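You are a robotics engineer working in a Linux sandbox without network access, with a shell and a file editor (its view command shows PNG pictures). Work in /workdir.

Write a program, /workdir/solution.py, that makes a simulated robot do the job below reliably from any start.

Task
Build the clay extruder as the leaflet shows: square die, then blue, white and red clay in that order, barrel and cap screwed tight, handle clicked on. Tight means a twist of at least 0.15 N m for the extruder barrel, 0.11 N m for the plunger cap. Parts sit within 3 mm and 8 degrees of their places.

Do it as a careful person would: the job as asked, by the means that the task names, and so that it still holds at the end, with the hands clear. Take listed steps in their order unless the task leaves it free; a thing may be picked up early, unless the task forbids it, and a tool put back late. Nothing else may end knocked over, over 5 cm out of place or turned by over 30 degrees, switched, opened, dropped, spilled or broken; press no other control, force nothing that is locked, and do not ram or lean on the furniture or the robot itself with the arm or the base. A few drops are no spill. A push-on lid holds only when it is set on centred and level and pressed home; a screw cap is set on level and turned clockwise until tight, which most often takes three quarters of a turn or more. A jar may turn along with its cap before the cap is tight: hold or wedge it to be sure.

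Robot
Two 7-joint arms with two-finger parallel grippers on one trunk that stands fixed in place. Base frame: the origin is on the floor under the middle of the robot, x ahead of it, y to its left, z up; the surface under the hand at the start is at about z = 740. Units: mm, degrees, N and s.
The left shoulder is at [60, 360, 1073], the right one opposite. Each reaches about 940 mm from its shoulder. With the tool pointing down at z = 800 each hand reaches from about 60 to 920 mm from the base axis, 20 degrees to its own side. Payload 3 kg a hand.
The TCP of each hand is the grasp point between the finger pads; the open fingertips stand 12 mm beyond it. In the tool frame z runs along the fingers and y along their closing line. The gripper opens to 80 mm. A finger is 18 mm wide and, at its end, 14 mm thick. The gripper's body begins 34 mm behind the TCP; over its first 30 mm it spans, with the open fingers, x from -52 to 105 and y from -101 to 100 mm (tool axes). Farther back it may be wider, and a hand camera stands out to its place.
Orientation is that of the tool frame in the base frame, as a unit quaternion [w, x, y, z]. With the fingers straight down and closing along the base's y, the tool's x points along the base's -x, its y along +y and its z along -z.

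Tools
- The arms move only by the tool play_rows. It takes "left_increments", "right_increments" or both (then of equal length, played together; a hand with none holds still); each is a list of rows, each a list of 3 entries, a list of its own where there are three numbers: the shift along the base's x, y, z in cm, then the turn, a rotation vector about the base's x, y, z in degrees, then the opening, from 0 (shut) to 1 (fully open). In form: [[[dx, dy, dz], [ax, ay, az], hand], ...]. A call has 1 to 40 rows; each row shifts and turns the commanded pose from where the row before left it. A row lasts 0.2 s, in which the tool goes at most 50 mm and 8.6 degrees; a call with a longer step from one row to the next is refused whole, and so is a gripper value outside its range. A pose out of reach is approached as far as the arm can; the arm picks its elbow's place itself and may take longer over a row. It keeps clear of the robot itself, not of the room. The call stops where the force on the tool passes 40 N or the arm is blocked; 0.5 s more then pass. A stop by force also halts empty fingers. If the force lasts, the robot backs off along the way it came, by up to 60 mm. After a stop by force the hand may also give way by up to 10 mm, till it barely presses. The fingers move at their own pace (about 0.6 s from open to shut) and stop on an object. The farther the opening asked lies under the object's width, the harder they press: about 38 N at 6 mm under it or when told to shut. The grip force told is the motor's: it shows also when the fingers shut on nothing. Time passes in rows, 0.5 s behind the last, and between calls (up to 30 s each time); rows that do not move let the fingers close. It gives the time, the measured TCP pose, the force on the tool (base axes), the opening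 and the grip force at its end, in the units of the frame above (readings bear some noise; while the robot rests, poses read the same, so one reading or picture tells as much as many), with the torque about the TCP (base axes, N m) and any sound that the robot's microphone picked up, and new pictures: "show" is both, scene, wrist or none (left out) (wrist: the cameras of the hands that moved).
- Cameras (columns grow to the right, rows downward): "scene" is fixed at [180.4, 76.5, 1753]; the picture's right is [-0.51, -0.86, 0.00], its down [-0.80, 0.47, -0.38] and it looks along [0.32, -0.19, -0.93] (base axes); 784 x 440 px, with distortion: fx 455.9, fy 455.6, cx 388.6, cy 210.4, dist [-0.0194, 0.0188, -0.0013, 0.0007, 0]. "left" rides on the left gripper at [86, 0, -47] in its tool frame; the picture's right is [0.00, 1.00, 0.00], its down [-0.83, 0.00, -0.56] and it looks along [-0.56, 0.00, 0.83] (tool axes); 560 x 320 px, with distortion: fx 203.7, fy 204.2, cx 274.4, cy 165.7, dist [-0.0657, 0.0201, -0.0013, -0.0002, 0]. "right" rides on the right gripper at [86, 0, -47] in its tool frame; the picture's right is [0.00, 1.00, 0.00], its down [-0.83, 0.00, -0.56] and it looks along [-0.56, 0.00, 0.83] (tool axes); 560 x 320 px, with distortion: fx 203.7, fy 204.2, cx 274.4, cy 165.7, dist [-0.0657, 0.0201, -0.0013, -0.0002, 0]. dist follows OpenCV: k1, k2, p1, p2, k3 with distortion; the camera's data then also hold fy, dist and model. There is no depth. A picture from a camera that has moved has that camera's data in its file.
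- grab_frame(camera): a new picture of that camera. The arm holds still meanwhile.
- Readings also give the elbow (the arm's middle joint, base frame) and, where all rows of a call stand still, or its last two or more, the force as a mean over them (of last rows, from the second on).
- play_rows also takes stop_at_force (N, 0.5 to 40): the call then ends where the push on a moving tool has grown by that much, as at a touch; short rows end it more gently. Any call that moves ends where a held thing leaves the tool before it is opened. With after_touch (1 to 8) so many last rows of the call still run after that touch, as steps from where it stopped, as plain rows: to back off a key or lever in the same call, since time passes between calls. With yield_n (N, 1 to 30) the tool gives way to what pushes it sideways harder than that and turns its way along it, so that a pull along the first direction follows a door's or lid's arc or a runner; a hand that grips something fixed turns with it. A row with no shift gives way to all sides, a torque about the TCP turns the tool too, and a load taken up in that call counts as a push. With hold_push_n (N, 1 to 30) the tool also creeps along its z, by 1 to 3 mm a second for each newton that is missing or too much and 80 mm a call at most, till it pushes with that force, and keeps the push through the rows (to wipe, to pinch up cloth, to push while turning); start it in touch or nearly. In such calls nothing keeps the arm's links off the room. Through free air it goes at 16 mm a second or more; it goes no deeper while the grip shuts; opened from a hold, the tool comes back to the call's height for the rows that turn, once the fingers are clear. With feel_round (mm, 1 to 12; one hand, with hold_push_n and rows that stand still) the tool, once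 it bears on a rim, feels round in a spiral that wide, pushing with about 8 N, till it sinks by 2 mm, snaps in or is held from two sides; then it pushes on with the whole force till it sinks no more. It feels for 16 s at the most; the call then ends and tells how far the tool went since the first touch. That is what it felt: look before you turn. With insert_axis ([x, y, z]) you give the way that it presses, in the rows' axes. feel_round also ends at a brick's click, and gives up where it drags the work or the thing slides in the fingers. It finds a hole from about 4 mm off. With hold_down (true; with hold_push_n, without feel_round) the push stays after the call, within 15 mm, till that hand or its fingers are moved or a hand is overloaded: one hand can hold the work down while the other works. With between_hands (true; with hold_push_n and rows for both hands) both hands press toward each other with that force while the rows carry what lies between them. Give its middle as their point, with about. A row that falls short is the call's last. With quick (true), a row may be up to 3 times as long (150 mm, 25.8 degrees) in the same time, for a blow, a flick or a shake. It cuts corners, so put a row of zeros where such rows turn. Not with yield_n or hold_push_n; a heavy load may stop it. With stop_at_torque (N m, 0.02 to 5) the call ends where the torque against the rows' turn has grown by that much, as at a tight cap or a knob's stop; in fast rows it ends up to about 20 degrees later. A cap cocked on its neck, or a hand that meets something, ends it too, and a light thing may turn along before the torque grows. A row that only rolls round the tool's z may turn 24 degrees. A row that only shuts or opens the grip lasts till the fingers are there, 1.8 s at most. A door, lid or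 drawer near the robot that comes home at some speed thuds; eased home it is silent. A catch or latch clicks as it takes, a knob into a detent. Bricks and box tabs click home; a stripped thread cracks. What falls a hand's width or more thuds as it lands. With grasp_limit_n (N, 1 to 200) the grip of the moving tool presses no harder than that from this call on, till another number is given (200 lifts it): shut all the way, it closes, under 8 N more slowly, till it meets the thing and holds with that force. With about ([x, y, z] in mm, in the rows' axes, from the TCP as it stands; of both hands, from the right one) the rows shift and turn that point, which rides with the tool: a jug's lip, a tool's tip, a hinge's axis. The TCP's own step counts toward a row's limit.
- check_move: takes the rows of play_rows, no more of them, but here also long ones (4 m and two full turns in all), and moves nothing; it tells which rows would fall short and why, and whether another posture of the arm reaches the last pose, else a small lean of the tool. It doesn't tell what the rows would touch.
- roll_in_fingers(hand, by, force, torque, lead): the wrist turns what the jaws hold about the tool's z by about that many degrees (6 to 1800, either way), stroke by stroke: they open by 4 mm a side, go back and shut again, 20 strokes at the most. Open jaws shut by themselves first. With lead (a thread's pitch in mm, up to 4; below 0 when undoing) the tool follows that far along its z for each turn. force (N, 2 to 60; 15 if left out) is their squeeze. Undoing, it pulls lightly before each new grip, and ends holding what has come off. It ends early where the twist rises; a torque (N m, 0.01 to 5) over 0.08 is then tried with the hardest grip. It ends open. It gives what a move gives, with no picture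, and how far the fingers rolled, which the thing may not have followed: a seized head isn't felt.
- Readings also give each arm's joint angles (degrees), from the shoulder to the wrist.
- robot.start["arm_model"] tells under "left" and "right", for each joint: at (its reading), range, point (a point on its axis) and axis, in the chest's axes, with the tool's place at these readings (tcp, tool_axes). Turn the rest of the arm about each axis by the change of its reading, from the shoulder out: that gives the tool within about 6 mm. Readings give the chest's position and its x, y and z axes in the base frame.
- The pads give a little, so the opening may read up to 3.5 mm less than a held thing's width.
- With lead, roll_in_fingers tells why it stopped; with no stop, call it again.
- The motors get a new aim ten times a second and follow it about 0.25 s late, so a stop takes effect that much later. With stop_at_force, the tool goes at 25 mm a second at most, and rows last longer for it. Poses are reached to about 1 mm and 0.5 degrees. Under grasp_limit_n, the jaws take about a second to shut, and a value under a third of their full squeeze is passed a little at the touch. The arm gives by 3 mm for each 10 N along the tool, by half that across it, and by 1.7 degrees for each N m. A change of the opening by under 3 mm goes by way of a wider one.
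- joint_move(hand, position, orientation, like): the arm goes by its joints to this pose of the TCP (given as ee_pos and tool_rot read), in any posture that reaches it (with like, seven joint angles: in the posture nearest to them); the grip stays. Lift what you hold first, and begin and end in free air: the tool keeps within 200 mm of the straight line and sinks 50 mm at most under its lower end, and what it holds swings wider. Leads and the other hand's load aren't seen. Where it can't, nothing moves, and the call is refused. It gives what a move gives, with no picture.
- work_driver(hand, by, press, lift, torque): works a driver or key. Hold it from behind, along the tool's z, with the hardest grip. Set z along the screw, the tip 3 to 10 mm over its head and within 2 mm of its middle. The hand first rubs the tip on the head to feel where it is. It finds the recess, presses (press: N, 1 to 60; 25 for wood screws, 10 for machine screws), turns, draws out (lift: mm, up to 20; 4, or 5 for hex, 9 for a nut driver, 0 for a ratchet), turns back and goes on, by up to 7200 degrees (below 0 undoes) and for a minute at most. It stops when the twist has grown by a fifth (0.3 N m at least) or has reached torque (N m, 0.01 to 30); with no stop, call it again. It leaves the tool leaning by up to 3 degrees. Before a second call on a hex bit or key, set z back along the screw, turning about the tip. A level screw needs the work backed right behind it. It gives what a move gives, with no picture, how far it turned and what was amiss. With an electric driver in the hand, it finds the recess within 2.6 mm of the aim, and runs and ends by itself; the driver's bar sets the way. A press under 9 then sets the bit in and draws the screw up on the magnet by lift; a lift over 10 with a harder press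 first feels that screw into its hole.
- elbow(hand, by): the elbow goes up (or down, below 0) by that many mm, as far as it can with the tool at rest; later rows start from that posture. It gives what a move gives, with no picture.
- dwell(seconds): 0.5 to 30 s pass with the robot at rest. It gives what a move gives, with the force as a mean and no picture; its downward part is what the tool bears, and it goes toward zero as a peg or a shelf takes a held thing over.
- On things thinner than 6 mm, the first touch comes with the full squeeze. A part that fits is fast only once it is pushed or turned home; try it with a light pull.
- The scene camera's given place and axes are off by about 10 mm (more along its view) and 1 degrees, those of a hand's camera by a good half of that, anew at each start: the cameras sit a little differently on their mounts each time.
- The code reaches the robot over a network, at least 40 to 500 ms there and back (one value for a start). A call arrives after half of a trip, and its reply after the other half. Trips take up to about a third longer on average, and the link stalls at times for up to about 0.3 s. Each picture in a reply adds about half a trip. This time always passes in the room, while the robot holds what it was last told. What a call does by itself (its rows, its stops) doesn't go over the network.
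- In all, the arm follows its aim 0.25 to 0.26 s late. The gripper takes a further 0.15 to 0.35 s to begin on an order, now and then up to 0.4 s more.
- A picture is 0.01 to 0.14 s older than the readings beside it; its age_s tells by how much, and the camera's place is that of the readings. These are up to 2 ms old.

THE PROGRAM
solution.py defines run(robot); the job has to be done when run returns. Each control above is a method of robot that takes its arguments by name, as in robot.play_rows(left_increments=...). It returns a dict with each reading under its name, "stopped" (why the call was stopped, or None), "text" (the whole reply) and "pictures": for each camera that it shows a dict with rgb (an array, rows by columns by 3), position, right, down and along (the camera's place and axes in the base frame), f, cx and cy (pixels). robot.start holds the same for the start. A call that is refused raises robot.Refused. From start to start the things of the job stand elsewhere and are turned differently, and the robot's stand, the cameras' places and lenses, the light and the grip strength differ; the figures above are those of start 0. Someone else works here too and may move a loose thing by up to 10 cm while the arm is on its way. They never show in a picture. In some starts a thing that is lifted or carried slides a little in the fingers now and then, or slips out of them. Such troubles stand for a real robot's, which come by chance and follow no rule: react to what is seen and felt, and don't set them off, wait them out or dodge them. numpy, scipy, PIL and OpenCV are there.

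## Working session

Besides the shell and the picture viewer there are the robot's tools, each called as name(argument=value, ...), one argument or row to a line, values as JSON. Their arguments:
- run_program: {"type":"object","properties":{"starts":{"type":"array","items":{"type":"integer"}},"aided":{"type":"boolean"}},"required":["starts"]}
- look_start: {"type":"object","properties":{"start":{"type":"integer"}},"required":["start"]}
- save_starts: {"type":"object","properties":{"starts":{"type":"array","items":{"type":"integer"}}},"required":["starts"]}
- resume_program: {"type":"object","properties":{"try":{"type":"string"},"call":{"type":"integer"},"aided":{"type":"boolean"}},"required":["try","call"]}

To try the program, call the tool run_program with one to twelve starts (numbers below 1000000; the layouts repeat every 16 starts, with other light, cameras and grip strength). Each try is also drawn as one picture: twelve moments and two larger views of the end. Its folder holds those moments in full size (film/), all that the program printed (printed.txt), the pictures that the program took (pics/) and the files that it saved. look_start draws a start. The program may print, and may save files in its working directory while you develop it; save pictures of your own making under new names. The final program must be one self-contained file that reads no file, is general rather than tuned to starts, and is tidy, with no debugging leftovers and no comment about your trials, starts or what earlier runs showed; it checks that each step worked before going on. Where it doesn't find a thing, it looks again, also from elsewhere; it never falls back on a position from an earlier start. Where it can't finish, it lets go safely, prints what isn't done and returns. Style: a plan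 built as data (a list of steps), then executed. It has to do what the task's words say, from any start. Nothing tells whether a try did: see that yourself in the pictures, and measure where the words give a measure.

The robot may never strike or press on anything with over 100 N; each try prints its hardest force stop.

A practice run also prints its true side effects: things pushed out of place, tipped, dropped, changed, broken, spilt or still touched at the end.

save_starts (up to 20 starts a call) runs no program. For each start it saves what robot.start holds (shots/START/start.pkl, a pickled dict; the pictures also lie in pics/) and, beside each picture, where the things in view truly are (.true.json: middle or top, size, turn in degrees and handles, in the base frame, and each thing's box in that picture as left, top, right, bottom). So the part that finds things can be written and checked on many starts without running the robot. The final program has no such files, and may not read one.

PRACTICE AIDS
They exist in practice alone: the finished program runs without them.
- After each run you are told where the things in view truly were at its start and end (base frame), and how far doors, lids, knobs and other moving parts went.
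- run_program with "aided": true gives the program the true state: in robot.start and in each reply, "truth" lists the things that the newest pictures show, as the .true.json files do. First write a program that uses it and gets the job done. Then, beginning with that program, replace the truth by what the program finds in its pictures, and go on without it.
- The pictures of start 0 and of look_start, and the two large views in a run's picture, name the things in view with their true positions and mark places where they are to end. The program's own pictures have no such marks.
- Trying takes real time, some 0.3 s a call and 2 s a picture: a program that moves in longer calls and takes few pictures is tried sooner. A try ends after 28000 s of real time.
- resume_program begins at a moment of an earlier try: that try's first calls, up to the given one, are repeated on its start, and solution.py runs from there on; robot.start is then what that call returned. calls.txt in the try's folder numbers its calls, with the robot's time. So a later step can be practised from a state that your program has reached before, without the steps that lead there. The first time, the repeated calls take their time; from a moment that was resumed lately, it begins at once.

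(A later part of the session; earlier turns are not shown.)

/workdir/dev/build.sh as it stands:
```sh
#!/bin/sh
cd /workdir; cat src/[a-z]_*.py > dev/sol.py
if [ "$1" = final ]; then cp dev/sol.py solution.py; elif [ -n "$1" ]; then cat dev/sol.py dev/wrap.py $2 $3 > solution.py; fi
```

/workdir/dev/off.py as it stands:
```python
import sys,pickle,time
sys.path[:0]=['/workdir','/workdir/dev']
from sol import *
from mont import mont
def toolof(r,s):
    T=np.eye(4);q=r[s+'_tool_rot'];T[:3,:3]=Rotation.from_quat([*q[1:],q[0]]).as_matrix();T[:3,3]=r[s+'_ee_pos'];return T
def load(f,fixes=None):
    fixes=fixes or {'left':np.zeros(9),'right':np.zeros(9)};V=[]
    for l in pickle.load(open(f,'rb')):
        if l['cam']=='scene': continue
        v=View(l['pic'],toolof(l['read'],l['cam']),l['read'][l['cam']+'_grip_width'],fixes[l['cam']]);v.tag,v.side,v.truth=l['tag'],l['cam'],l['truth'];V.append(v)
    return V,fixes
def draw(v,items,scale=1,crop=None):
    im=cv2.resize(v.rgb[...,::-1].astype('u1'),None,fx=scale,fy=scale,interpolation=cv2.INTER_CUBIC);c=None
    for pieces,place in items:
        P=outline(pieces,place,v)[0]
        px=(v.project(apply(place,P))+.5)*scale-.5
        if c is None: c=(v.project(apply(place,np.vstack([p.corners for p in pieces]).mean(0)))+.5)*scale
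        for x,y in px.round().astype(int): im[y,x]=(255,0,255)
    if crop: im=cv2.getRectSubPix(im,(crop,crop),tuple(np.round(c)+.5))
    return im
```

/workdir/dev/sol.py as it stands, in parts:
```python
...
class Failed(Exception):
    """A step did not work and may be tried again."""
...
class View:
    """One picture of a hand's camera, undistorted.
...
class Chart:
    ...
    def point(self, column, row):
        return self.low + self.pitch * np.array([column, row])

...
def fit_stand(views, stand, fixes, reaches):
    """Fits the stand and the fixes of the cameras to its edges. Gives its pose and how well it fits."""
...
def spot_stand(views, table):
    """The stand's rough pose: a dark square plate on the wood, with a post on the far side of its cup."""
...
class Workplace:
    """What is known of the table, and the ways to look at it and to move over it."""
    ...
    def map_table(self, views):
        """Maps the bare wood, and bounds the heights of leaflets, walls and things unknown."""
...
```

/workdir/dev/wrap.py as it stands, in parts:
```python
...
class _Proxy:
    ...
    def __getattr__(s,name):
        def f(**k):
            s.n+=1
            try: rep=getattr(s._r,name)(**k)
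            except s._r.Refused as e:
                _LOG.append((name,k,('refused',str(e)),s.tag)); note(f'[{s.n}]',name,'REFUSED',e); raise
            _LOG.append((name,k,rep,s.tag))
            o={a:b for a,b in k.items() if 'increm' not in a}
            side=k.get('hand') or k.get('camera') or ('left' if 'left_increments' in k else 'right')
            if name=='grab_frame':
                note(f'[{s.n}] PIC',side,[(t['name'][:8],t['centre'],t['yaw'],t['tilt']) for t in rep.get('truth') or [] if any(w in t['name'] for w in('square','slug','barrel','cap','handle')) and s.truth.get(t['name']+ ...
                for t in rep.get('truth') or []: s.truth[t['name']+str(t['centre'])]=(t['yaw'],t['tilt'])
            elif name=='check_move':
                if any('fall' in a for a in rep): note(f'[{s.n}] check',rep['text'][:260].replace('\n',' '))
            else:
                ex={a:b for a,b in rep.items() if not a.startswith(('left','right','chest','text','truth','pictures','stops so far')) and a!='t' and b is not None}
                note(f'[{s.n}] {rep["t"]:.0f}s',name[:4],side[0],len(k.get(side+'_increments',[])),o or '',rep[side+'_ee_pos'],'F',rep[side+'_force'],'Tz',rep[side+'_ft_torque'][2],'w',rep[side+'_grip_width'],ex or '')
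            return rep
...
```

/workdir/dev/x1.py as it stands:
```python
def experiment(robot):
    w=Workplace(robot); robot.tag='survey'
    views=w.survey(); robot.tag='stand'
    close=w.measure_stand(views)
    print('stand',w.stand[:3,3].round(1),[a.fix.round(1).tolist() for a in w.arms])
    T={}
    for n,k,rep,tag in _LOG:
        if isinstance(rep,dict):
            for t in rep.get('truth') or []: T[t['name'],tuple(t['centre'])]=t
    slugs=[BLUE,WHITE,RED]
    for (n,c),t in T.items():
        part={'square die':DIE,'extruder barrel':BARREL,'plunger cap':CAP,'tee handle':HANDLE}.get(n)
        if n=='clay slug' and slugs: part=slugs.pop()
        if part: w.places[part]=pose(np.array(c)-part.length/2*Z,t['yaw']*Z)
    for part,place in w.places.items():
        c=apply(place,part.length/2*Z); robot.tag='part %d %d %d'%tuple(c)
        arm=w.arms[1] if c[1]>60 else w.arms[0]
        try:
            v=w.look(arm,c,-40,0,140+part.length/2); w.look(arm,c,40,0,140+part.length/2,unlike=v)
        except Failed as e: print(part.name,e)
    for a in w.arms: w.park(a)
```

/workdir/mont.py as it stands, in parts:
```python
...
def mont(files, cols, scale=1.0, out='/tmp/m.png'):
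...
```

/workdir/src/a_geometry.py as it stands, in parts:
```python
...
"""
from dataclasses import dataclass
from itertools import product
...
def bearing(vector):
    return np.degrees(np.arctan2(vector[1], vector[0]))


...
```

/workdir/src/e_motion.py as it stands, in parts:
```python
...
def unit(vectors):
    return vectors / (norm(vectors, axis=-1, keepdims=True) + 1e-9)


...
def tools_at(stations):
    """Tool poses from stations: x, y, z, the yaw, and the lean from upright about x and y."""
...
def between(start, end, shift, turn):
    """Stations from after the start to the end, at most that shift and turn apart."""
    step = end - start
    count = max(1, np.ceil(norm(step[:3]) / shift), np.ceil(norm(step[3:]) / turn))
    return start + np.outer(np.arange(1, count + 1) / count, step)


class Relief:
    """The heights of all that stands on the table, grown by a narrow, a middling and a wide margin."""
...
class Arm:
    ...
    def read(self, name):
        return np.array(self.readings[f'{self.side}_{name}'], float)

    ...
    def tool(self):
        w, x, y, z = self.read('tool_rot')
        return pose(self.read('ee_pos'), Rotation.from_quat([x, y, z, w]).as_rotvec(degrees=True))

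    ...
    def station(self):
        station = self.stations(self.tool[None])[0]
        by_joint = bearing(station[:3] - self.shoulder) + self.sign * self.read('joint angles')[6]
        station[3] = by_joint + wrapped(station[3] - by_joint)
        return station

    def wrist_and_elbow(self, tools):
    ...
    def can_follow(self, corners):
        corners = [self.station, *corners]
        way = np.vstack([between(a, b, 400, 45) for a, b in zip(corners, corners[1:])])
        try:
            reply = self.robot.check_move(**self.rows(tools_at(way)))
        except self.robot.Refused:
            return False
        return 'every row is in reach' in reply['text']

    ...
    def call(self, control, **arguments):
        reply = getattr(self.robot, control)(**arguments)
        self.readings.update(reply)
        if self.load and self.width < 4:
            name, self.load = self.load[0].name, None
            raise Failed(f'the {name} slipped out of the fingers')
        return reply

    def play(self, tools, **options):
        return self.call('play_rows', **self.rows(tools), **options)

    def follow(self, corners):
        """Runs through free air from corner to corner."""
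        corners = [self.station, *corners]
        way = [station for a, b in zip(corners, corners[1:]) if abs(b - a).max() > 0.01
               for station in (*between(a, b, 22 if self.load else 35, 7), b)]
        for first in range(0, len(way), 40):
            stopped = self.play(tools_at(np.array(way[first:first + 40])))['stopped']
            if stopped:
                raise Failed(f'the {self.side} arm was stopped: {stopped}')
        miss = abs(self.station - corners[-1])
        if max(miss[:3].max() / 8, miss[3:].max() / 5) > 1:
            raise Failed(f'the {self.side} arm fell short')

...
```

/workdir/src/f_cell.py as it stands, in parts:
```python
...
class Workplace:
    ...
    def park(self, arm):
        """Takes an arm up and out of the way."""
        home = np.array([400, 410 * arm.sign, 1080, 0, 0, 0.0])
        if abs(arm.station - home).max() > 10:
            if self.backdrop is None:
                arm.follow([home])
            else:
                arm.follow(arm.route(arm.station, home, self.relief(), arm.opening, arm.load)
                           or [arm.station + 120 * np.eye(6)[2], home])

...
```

```bash
cd /workdir; python3 - <<'E'
import pickle,numpy as np
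for f in ('013_start7','013_start10'):
    L=pickle.load(open(f'runs/{f}/calls.pkl','rb'))
    for i,(n,k,r,t) in enumerate(L):
        if n=='play_rows' and 'right_increments' in k:
            print(i,len(k['right_increments']),r['right_ee_pos'],np.round(r['right_joint angles']).astype(int),np.round(r['right_elbow']).astype(int),(r['stopped'] or '')[:70])
    print()
E
```

```text
2 5 [441.1, -380.8, 1044.1] [  0 -15  -3 136  -2  78  -2] [  59 -363 1401] 
4 6 [600.0, -379.6, 1045.7] [  0   9  -2 108   0  78  -2] [ 193 -364 1374] 
6 6 [739.9, -380.2, 1045.6] [ 0 24 -2 89  1 67 -2] [ 265 -365 1326] 
8 9 [739.3, -128.9, 1043.9] [16 32  3 76 -2 71 20] [ 288 -287 1301] 
10 5 [600.3, -130.9, 1045.6] [16 16  6 99  4 79 21] [ 219 -305 1353] 
12 6 [438.1, -130.7, 1046.2] [ 18  -6   9 127  10  77  23] [ 102 -333 1398] 
14 10 [401.1, -408.7, 1079.2] [  2 -38 -10 152  -6  66  -2] [ -70 -378 1372] 
38 28 [776.5, -122.5, 893.6] [  16   49    3   70   -2   61 -164] [ 342 -273 1214] 
41 11 [744.8, -91.8, 905.8] [ 48  46 -26  84 -20  52 -82] [ 275 -178 1242] 
44 12 [736.5, -195.5, 903.2] [ 22  33 -11 100  28  41 -70] [ 287 -287 1294] 
47 10 [740.4, -138.0, 892.3] [ 40  44 -28  85  23  56   3] [ 296 -214 1247] 
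50 10 [743.5, -118.7, 892.0] [ 47  49 -37  81  33  60  60] [ 290 -186 1231] 
52 15 [406.0, -403.2, 1075.1] [ 41 -50 -42 151 -33  73  22] [ -54 -534 1325] stopped in row 15 (right hand): the arm was blocked; the commanded pos
54 17 [827.2, -216.3, 817.3] [ 38  64 -38  71  29  46  42] [ 337 -208 1152] 
57 13 [838.9, -235.3, 818.8] [ 16  57 -11  72  26  41 -48] [ 360 -293 1177] 
60 13 [837.2, -297.7, 819.9] [ 21  66 -29  56  30  64  33] [ 374 -284 1134] 
63 13 [848.2, -294.2, 819.9] [ 14  68 -19  50  19  65 -42] [ 378 -308 1118] 
66 13 [809.2, -396.8, 819.8] [ 19  60 -32  71  33  58  22] [ 368 -303 1173] 
69 13 [818.1, -391.4, 819.5] [ 10  58 -19  68  20  57 -51] [ 371 -329 1168] 
71 16 [400.1, -408.2, 1080.6] [ 20 -42 -25 152 -18  68   8] [ -75 -443 1359] 
80 18 [801.6, -79.2, 855.5] [ 36  51 -18  87   1  16  28] [ 311 -207 1210] 
83 11 [838.4, -126.2, 858.4] [ -6  59  28  74   0  32 -54] [ 369 -350 1173] 
86 16 [665.4, -78.4, 818.3] [33 40 -8 99  9 41 60] [ 290 -226 1260] 
89 13 [676.4, -73.8, 820.0] [ 19  42   7  96  -7  42 -11] [ 315 -259 1255] 
91 16 [399.8, -409.2, 1079.1] [ -2 -38  -6 152  -4  65  -5] [ -69 -364 1373] 

2 6 [440.2, -381.4, 1044.7] [  1 -15  -4 136  -2  78  -2] [  61 -365 1400] 
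4 6 [599.7, -379.2, 1044.7] [  1   9  -3 109   0  77  -2] [ 190 -363 1371] 
6 6 [740.3, -379.5, 1045.9] [ 1 25 -3 88  1 68 -2] [ 266 -361 1326] 
8 9 [740.9, -129.7, 1043.9] [17 33  3 76 -2 71 19] [ 285 -286 1295] 
10 6 [599.9, -130.8, 1044.8] [17 16  5 99  4 79 20] [ 217 -307 1354] 
12 6 [438.7, -130.1, 1045.3] [ 19  -6   8 127  10  77  24] [ 103 -333 1394] 
14 10 [402.4, -411.2, 1080.6] [  4 -38 -11 152  -8  66  -2] [ -68 -385 1371] 
38 29 [569.4, -75.3, 894.4] [  37   20   -8  120    4   40 -167] [ 215 -258 1338] 
41 11 [526.2, -47.7, 899.1] [ 74  21 -34 125 -36  41 -64] [ 154 -203 1344] 
44 12 [542.2, -136.0, 904.9] [ 43  10 -19 136  32  28 -77] [ 177 -289 1367] 
47 11 [567.6, -76.4, 925.3] [ 55  28 -30 104  18  69   3] [ 214 -211 1320] 
50 10 [552.2, -69.6, 891.1] [ 70  24 -40 122  24  42  60] [ 173 -200 1339] 
52 13 [456.1, -282.6, 1010.0] [ 57 -29 -45 149 -24  55  46] [  54 -476 1378] stopped in row 9 (right hand): the arm was blocked (forearm on somethi
54 11 [670.7, -424.0, 819.2] [ 34  43 -42 110  41  43   8] [ 303 -261 1266] 
57 13 [667.8, -408.7, 817.1] [ 24  37 -28 113  28  38 -63] [ 304 -298 1283] 
60 13 [637.2, -284.3, 818.2] [ 49  38 -41 118  40  39  21] [ 263 -212 1282] 
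63 13 [635.2, -269.0, 819.3] [ 37  32 -28 119  26  34 -48] [ 267 -252 1300] 
66 13 [557.2, -209.7, 821.9] [ 63  30 -43 131  39  33  30] [ 204 -200 1317] 
69 13 [555.0, -195.5, 825.6] [ 50  24 -29 132  24  29 -38] [ 214 -238 1334] 
71 12 [424.8, -374.4, 1036.7] [ 32 -36 -33 154 -22  59   9] [ -25 -466 1368] stopped in row 11 (right hand): the arm was blocked; the commanded pos
73 12 [619.1, -135.1, 858.4] [ 46  27 -22 122 -42  27 104] [ 230 -229 1319] 
76 14 [614.8, -201.4, 861.1] [-28  30  34 134 -44  -4   4] [ 273 -420 1314] 
79 11 [690.5, -297.5, 817.3] [-17  38  24 107 -24  39  41] [ 314 -405 1274] 
82 10 [672.2, -298.0, 820.2] [-37  40  39 119 -37  21 -13] [ 294 -469 1273] 
84 13 [399.9, -408.9, 1079.2] [-56 -50  41 151  32  74 -37] [ -10 -163 1325] 
```

View /workdir/runs/013_start10/film.png

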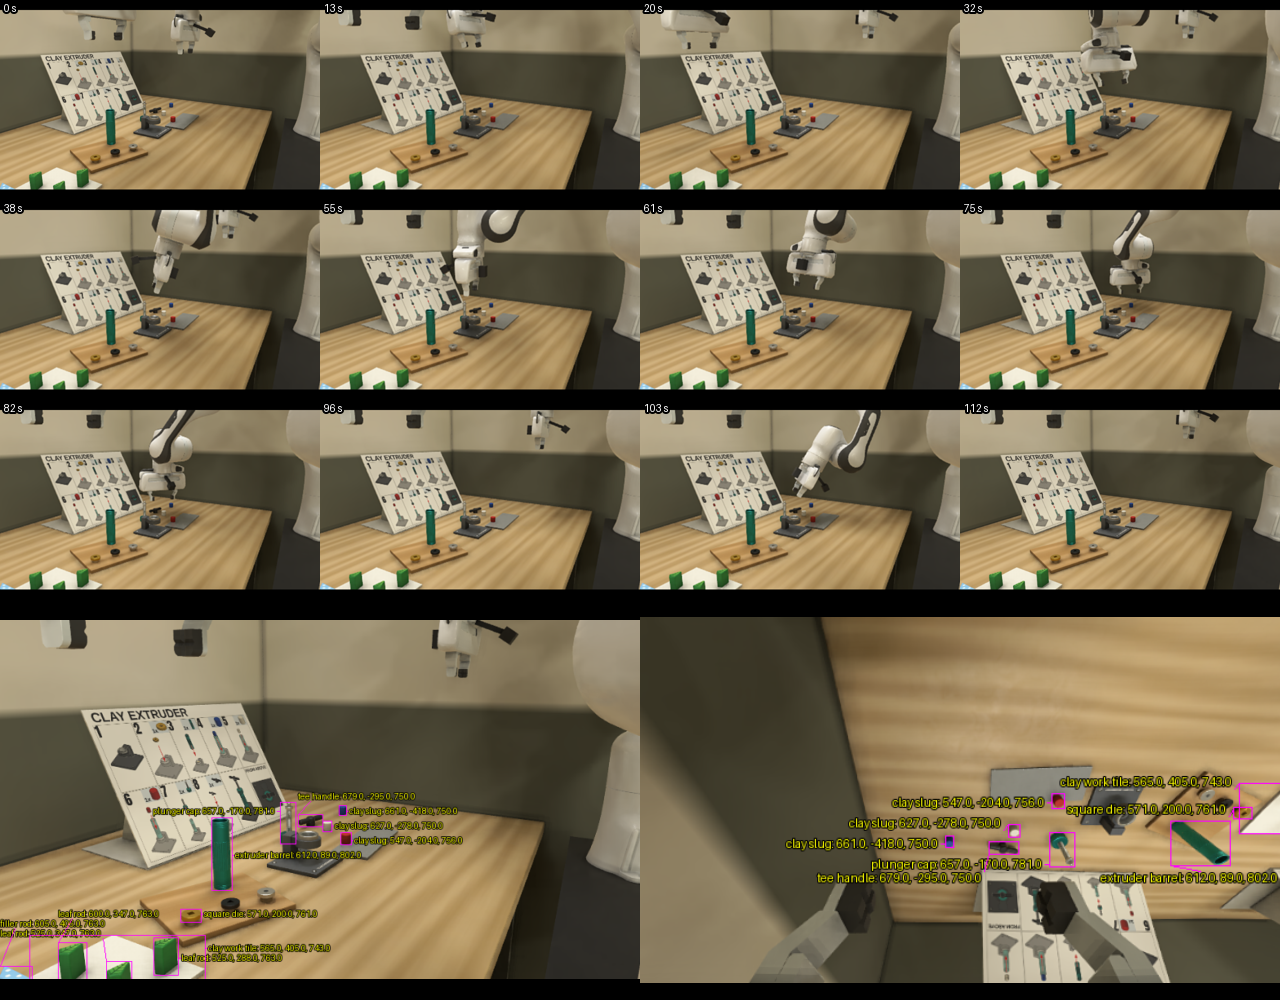

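```bash
cd /workdir
python3 - <<'E'
p='/workdir/src/e_motion.py';s=open(p).read()
old=s[s.index("        corners = [self.station, *corners]\n        way = [station for a, b"):s.index("        miss = abs(self.station - corners[-1])")]
new='''        for corner in corners:
            if abs(corner - self.station).max() < 3 and corner is not corners[-1]:
                continue
            for leg in between(self.station, corner, 260, 70):
                stopped = self.play(tools_at(between(self.station, leg, 22 if self.load else 35, 7)))['stopped']
                if stopped:
                    raise Failed(f'the {self.side} arm was stopped: {stopped}')
                self.keep_elbow_up()
'''
s=s.replace(old,new)
s=s.replace('''    def follow(self, corners):''','''    def keep_elbow_up(self):
        """The elbow drifts sideways as the tool turns, and the arm does not keep it off the walls."""
        wrist, _ = self.wrist_and_elbow(self.tool[None])
        outward = self.sign * unit(np.cross(Z, wrist[0] - self.shoulder)) @ (self.read('elbow') - self.shoulder)
        if not -60 < outward < 35:
            self.call('elbow', hand=self.side, by=100)

    def follow(self, corners):''')
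open(p,'w').write(s)
p='/workdir/src/f_cell.py';s=open(p).read()
s=s.replace("[400, 410 * arm.sign, 1080, 0, 0, 0.0]","[430, 375 * arm.sign, 1080, 0, 0, 0.0]")
open(p,'w').write(s)
p='/workdir/dev/wrap.py';s=open(p).read()
s=s.replace("rep[side+'_grip_width'],ex","rep[side+'_grip_width'],'E',int(rep[side+'_elbow'][1]),ex")
open(p,'w').write(s)
E
dev/build.sh dev dev/x1.py
```

```text
(no output)
```

run_program(
  starts=[10],
  aided=true,
)

```text
start 10: the program ran to its end; ended at 166 s after 152 calls; force stops 0; side effects: none; picture: runs/014_start10/film.png
truly, at the start (base frame, mm): square die middle [571.0, 200.0, 761.0], turned -112.0 degrees; clay slug middle [661.0, -418.0, 750.0], turned 131.0 degrees; clay slug middle [627.0, -278.0, 750.0], turned 73.0 degrees; clay slug middle [547.0, -204.0, 756.0], turned -53.0 degrees; extruder barrel middle [612.0, 89.0, 802.0], turned -112.0 degrees; plunger cap middle [657.0, -170.0, 781.0], turned 146.0 degrees; tee handle middle [679.0, -295.0, 750.0], turned 75.0 degrees; small tile middle [520.0, -243.0, 743.0], turned -87.0 degrees; triangle die middle [549.0, 148.0, 761.0], turned -112.0 degrees; leaf rod middle [525.0, 288.0, 763.0], turned -103.0 degrees; round die middle [527.0, 95.0, 761.0], turned -112.0 degrees; die board middle [586.0, 132.0, 755.0], turned -112.0 degrees; leaf rod middle [525.0, 347.0, 763.0], turned -80.0 degrees; leaf rod middle [600.0, 347.0, 763.0], turned -91.0 degrees; filler rod middle [525.0, 406.0, 763.0], turned -97.0 degrees; filler rod middle [605.0, 406.0, 763.0], turned -90.0 degrees
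truly, at the end (base frame, mm): square die middle [571.0, 200.0, 761.0], turned -112.0 degrees; clay slug middle [665.0, -357.0, 750.0], turned 127.0 degrees; clay slug middle [627.0, -278.0, 750.0], turned 73.0 degrees; clay slug middle [547.0, -204.0, 756.0], turned -53.0 degrees; extruder barrel middle [612.0, 89.0, 802.0], turned -112.0 degrees; plunger cap middle [657.0, -170.0, 781.0], turned 146.0 degrees; tee handle middle [679.0, -295.0, 750.0], turned 75.0 degrees; leaf rod middle [525.0, 347.0, 763.0], turned -80.0 degrees; filler rod middle [525.0, 406.0, 763.0], turned -97.0 degrees; filler rod middle [525.0, 463.0, 763.0], turned -85.0 degrees; leaf rod middle [525.0, 288.0, 763.0], turned -103.0 degrees; filler rod middle [525.0, 520.0, 763.0], turned -102.0 degrees; leaf rod middle [600.0, 347.0, 763.0], turned -91.0 degrees; filler rod middle [605.0, 406.0, 763.0], turned -90.0 degrees; clay work tile middle [565.0, 405.0, 743.0], turned -90.0 degrees; filler rod middle [605.0, 463.0, 763.0], turned -91.0 degrees
stand [559.7 -79.6 740.3] [[-2.3, -2.2, -14.8, 0.2, 0.3, -0.4, 0.2, 0.2, -0.3], [-0.3, 5.9, 3.0, 0.0, -0.4, 0.3, -0.6, 0.1, -0.9]]
square die the right arm was stopped: stopped in row 6 (right hand): the arm was blocked; the commanded pose is now the measured one
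calls 152 real 107 cpu 8
```

```bash
cd /workdir; python3 - <<'E'
import pickle,numpy as np
for f in ('014_start10',):
    L=pickle.load(open(f'runs/{f}/calls.pkl','rb'))
    for i,(n,k,r,t) in enumerate(L):
        if n=='elbow' or n=='play_rows' and 'right_increments' in k:
            h=k.get('hand','right')
            if 50<i<95: print(i,n[:2],h[0],r['t'],r[h+'_ee_pos'],np.round(r[h+'_joint angles']).astype(int),np.round(r[h+'_elbow']).astype(int),(r['stopped'] or '')[:70])
    print([r['text'][-300:] for n,k,r,t in L if n=='elbow'][:1], min(r['right_elbow'][1] for n,k,r,t in L if n=='play_rows'))
E
```

```text
55 pl r 62.2 [478.4, -275.8, 1016.6] [ 22 -17 -11 145  -4  52 -50] [  52 -378 1400] 
56 pl r 64.8 [523.3, -177.5, 956.7] [  32    1  -10  136    0   44 -108] [ 141 -326 1388] 
57 pl r 67.4 [570.4, -78.8, 892.3] [  32   20   -3  120    2   40 -167] [ 218 -267 1340] 
58 pl r 68.1 [569.6, -79.2, 894.0] [  32   20   -3  120    2   40 -166] [ 215 -268 1345] 
61 pl r 71.2 [527.0, -46.8, 900.7] [ 67  20 -27 125 -39  42 -62] [ 162 -211 1345] 
62 pl r 71.9 [526.4, -47.3, 899.7] [ 67  20 -27 125 -38  43 -63] [ 163 -212 1346] 
65 pl r 74.1 [534.2, -92.9, 901.2] [ 55  13 -24 135 -15  25 -60] [ 169 -265 1364] 
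66 pl r 75.9 [542.7, -135.6, 904.8] [ 38  10 -13 136  30  28 -75] [ 179 -291 1370] 
67 pl r 76.7 [543.3, -138.5, 904.8] [ 38  10 -13 136  30  28 -76] [ 179 -291 1372] 
70 pl r 79.7 [565.0, -78.0, 925.1] [ 50  26 -24 105  15  68   4] [ 219 -226 1324] 
71 pl r 80.7 [566.3, -75.2, 926.1] [ 49  26 -24 104  15  69   4] [ 218 -223 1322] 
74 pl r 83.5 [554.2, -69.2, 890.1] [ 64  23 -34 122  19  41  64] [ 180 -213 1338] 
75 el r 84.7 [554.1, -68.7, 890.4] [ 52  20 -22 122  11  39  69] [ 198 -236 1343] 
76 pl r 85.4 [552.7, -71.5, 891.4] [ 52  20 -22 122  12  39  68] [ 196 -240 1343] 
78 pl r 88.2 [490.9, -224.7, 984.8] [ 45 -10 -27 143  -6  47  45] [  97 -378 1397] 
79 pl r 90.2 [432.1, -367.9, 1076.8] [ 36 -38 -34 148 -22  67  18] [ -27 -482 1362] stopped in row 6 (right hand): the arm was blocked; the commanded pose
81 pl r 92.4 [551.6, -396.4, 946.3] [ 43   2 -47 137   2  42  15] [ 150 -360 1386] 
82 pl r 94.3 [669.1, -423.6, 817.7] [ 28  39 -35 111  34  40  12] [ 304 -283 1274] 
83 el r 95.5 [668.9, -423.7, 818.1] [ 13  34 -19 113  18  36  22] [ 301 -333 1292] 
84 pl r 96.3 [671.0, -422.5, 818.0] [ 13  34 -19 112  18  36  22] [ 303 -329 1288] 
87 pl r 98.4 [669.8, -415.5, 818.6] [  6  33 -11 113  10  35 -12] [ 300 -352 1292] 
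88 pl r 100.2 [668.8, -409.6, 817.2] [ -2  32  -3 113   3  35 -46] [ 299 -372 1297] 
89 pl r 100.9 [668.8, -409.7, 817.6] [ -2  32  -3 114   3  34 -47] [ 298 -374 1296] 
92 pl r 103.0 [652.2, -346.5, 817.8] [ 11  30 -10 118   9  32  -5] [ 289 -329 1305] 
93 pl r 104.8 [635.8, -284.2, 817.5] [ 24  30 -16 120  16  32  37] [ 276 -290 1306] 
94 pl r 105.5 [636.1, -284.1, 818.0] [ 24  30 -16 120  15  32  37] [ 275 -292 1310] 
['e: [0.6, 0.7, 0.6]\nright_ft_torque: [0.0, 0.02, 0.0]\nright_grip_width: 80.2\nright_gripper_force: 0.0\nright_joint angles: [5.3, -31.7, -7.0, 148.0, -3.9, 63.8, 1.1]\nright_elbow: [-33.6, -380.7, 1386.7]\nchest position: [-0.0, 0.1, 1072.9]\nchest axes: [[1.0, 0.0, 0.0], [0.0, 1.0, 0.0], [0.0, 0.0, 1.0]]'] -481.8
```

```bash
cd /workdir; python3 - <<'E'
p='/workdir/src/e_motion.py';s=open(p).read()
old=s[s.index("        wrist, _ = self.wrist_and_elbow(self.tool[None])\n        outward"):s.index("    def follow(self, corners):")]
new='''        joints = self.read('joint angles')
        if abs(joints[2]) > 14:
            toward = bearing(self.wrist_and_elbow(self.tool[None])[0][0] - self.shoulder)
            joints[[0, 2, 6]] = -self.sign * toward, 0, self.sign * (self.station[3] - toward)
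            with suppress(self.robot.Refused):
                self.call('joint_move', hand=self.side, position=self.read('ee_pos').tolist(),
                          orientation=self.read('tool_rot').tolist(), like=joints.tolist())

'''
s=s.replace(old,new)
open(p,'w').write(s)
p='/workdir/src/a_geometry.py';s=open(p).read()
s=s.replace("from dataclasses","from contextlib import suppress\nfrom dataclasses")
open(p,'w').write(s)
E
dev/build.sh dev dev/x1.py
cat >> dev/off.py <<'E'
class FakeRobot:
    class Refused(Exception): pass
    def __init__(s,L): s.L=L; s.start=L[0][2]; s.i=0
    def __getattr__(s,name):
        def f(**k):
            s.i+=1; n,kk,r,t=s.L[s.i]
            assert n==name,(s.i,n,name)
            if isinstance(r,tuple): raise s.Refused(r[1])
            return r
        return f
def calls(run):
    return pickle.load(open(f'/workdir/runs/{run}/calls.pkl','rb'))
def views_of(run,fixes=None):
    L=calls(run);fixes=fixes or {'left':np.zeros(9),'right':np.zeros(9)};V=[];last=dict(L[0][2])
    for i,(n,k,r,t) in enumerate(L):
        if isinstance(r,tuple): continue
        if n=='grab_frame':
            c=k['camera'];v=View(r['pictures'][c],toolof(last,c),last[c+'_grip_width'],fixes[c]);v.tag,v.side,v.truth,v.n,v.width=t,c,r.get('truth') or [],i,last[c+'_grip_width'];V.append(v)
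        elif n!='check_move': last.update(r)
    return L,V,fixes
E
cat > dev/t2.py <<'E'
from off import *
ims=[]
for f in ['013_start7/calls.pkl','014_start10/calls.pkl']+[f'007_start{s}/log.pkl' for s in range(7)]:
    V,fx=load('/workdir/runs/'+f) if 'log' in f else views_of(f.split('/')[0])[1:]
    w=Workplace.__new__(Workplace);w.table=740
    st,_=spot_stand(V[:9],740);st,_=fit_stand(V[:9],st,list(fx.values()),(5,4,3,2))
    w.map_table(V[:9]);b=w.backdrop
    print(f,'wall y',[Relief.chart.point(0,np.argmax(b[:,c]<1500))[1] for c in (100,200,280)])
    ims.append(cv2.applyColorMap(np.clip((b-740)*.9+40*w.bare,0,255).astype('u1'),cv2.COLORMAP_JET).transpose(1,0,2)[::-1,::-1].copy())
mont(ims,3,.7)
E
cd dev; python3 t2.py
```

```text
013_start7/calls.pkl wall y [np.float64(-680.0), np.float64(-680.0), np.float64(-680.0)]
014_start10/calls.pkl wall y [np.float64(-680.0), np.float64(-680.0), np.float64(-680.0)]
007_start0/log.pkl wall y [np.float64(-680.0), np.float64(-680.0), np.float64(-680.0)]
007_start1/log.pkl wall y [np.float64(-680.0), np.float64(-680.0), np.float64(-680.0)]
007_start2/log.pkl wall y [np.float64(-680.0), np.float64(-680.0), np.float64(-680.0)]
007_start3/log.pkl wall y [np.float64(-680.0), np.float64(-680.0), np.float64(-680.0)]
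007_start4/log.pkl wall y [np.float64(-680.0), np.float64(-680.0), np.float64(-680.0)]
007_start5/log.pkl wall y [np.float64(-680.0), np.float64(-680.0), np.float64(-680.0)]
007_start6/log.pkl wall y [np.float64(-680.0), np.float64(-680.0), np.float64(-680.0)]
```

View /tmp/m.png

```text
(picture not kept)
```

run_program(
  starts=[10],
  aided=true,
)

```text
start 10: the program ran to its end; ended at 181 s after 168 calls; force stops 0; side effects: none; picture: runs/015_start10/film.png
truly, at the start (base frame, mm): square die middle [571.0, 200.0, 761.0], turned -112.0 degrees; clay slug middle [661.0, -418.0, 750.0], turned 131.0 degrees; clay slug middle [627.0, -278.0, 750.0], turned 73.0 degrees; clay slug middle [547.0, -204.0, 756.0], turned -53.0 degrees; extruder barrel middle [612.0, 89.0, 802.0], turned -112.0 degrees; plunger cap middle [657.0, -170.0, 781.0], turned 146.0 degrees; tee handle middle [679.0, -295.0, 750.0], turned 75.0 degrees; small tile middle [520.0, -243.0, 743.0], turned -87.0 degrees; triangle die middle [549.0, 148.0, 761.0], turned -112.0 degrees; leaf rod middle [525.0, 288.0, 763.0], turned -103.0 degrees; round die middle [527.0, 95.0, 761.0], turned -112.0 degrees; die board middle [586.0, 132.0, 755.0], turned -112.0 degrees; leaf rod middle [525.0, 347.0, 763.0], turned -80.0 degrees; leaf rod middle [600.0, 347.0, 763.0], turned -91.0 degrees; filler rod middle [525.0, 406.0, 763.0], turned -97.0 degrees; filler rod middle [605.0, 406.0, 763.0], turned -90.0 degrees
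truly, at the end (base frame, mm): square die middle [571.0, 200.0, 761.0], turned -112.0 degrees; clay slug middle [661.0, -418.0, 750.0], turned 131.0 degrees; clay slug middle [627.0, -278.0, 750.0], turned 73.0 degrees; clay slug middle [547.0, -204.0, 756.0], turned -53.0 degrees; extruder barrel middle [612.0, 89.0, 802.0], turned -112.0 degrees; plunger cap middle [657.0, -170.0, 781.0], turned 146.0 degrees; tee handle middle [679.0, -295.0, 750.0], turned 75.0 degrees; leaf rod middle [525.0, 347.0, 763.0], turned -80.0 degrees; filler rod middle [525.0, 406.0, 763.0], turned -97.0 degrees; filler rod middle [525.0, 463.0, 763.0], turned -85.0 degrees; leaf rod middle [525.0, 288.0, 763.0], turned -103.0 degrees; filler rod middle [525.0, 520.0, 763.0], turned -102.0 degrees; leaf rod middle [600.0, 347.0, 763.0], turned -91.0 degrees; filler rod middle [605.0, 406.0, 763.0], turned -90.0 degrees; clay work tile middle [565.0, 405.0, 743.0], turned -90.0 degrees; filler rod middle [605.0, 463.0, 763.0], turned -91.0 degrees
stand [559.7 -79.7 740. ] [[-1.7, -3.0, -14.9, 0.2, 0.4, -0.5, 0.3, 0.6, -1.0], [0.0, 5.7, 3.1, -0.1, -0.5, 0.3, -0.5, 0.2, -0.4]]
calls 168 real 122 cpu 9
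```

```bash
cd /workdir; python3 - <<'E'
import pickle,numpy as np
for f in ('015_start10',):
    L=pickle.load(open(f'runs/{f}/calls.pkl','rb'))
    for i,(n,k,r,t) in enumerate(L):
        if n=='joint_move' and 55<i<120:
            h=k.get('hand','right');p=L[i-1][2]
            print(i,h[0],*([r] if isinstance(r,tuple) else (round(r['t']-p['t'],1),np.subtract(r[h+'_ee_pos'],k['position']).round(1),np.round(p[h+'_joint angles']).astype(int),np.round(r[h+'_joint angles']).astype(int))))
    print(sum(n=='joint_move' for n,*_ in L), min(r['right_elbow'][1] for n,k,r,t in L if n=='play_rows'))
E
```

```text
58 r 0.8 [ 0.1 -0.3  0.1] [ 67  20 -27 124 -38  43 -62] [ 65  20 -25 124 -40  44 -62]
60 r 0.8 [ 0.1 -0.2  0.2] [ 65  19 -25 125 -40  43 -62] [ 63  19 -22 125 -41  43 -61]
64 r 1.3 [0.3 0.8 0.7] [ 51  12 -20 134 -16  25 -59] [ 34  12  -4 134 -23  26 -54]
77 r 1.3 [ 0.  -0.1 -0.2] [ 35 -10 -17 143  -4  46  44] [ 21  -9  -3 143  -1  46  41]
79 r 1.0 [0.  0.2 0.3] [ 14 -33 -15 148  -9  64   5] [  4 -32  -6 148  -3  64   0]
90 l 1.1 [ 0.  -0.1  0.5] [ 38  21 -19 130  13  31  69] [ 26  20  -8 130   5  31  74]
95 l 1.2 [ 0.1 -0.6 -0.2] [ 16 -34 -17 149 -10  64   7] [  4 -32  -5 149  -3  63   1]
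15 -418.3
```

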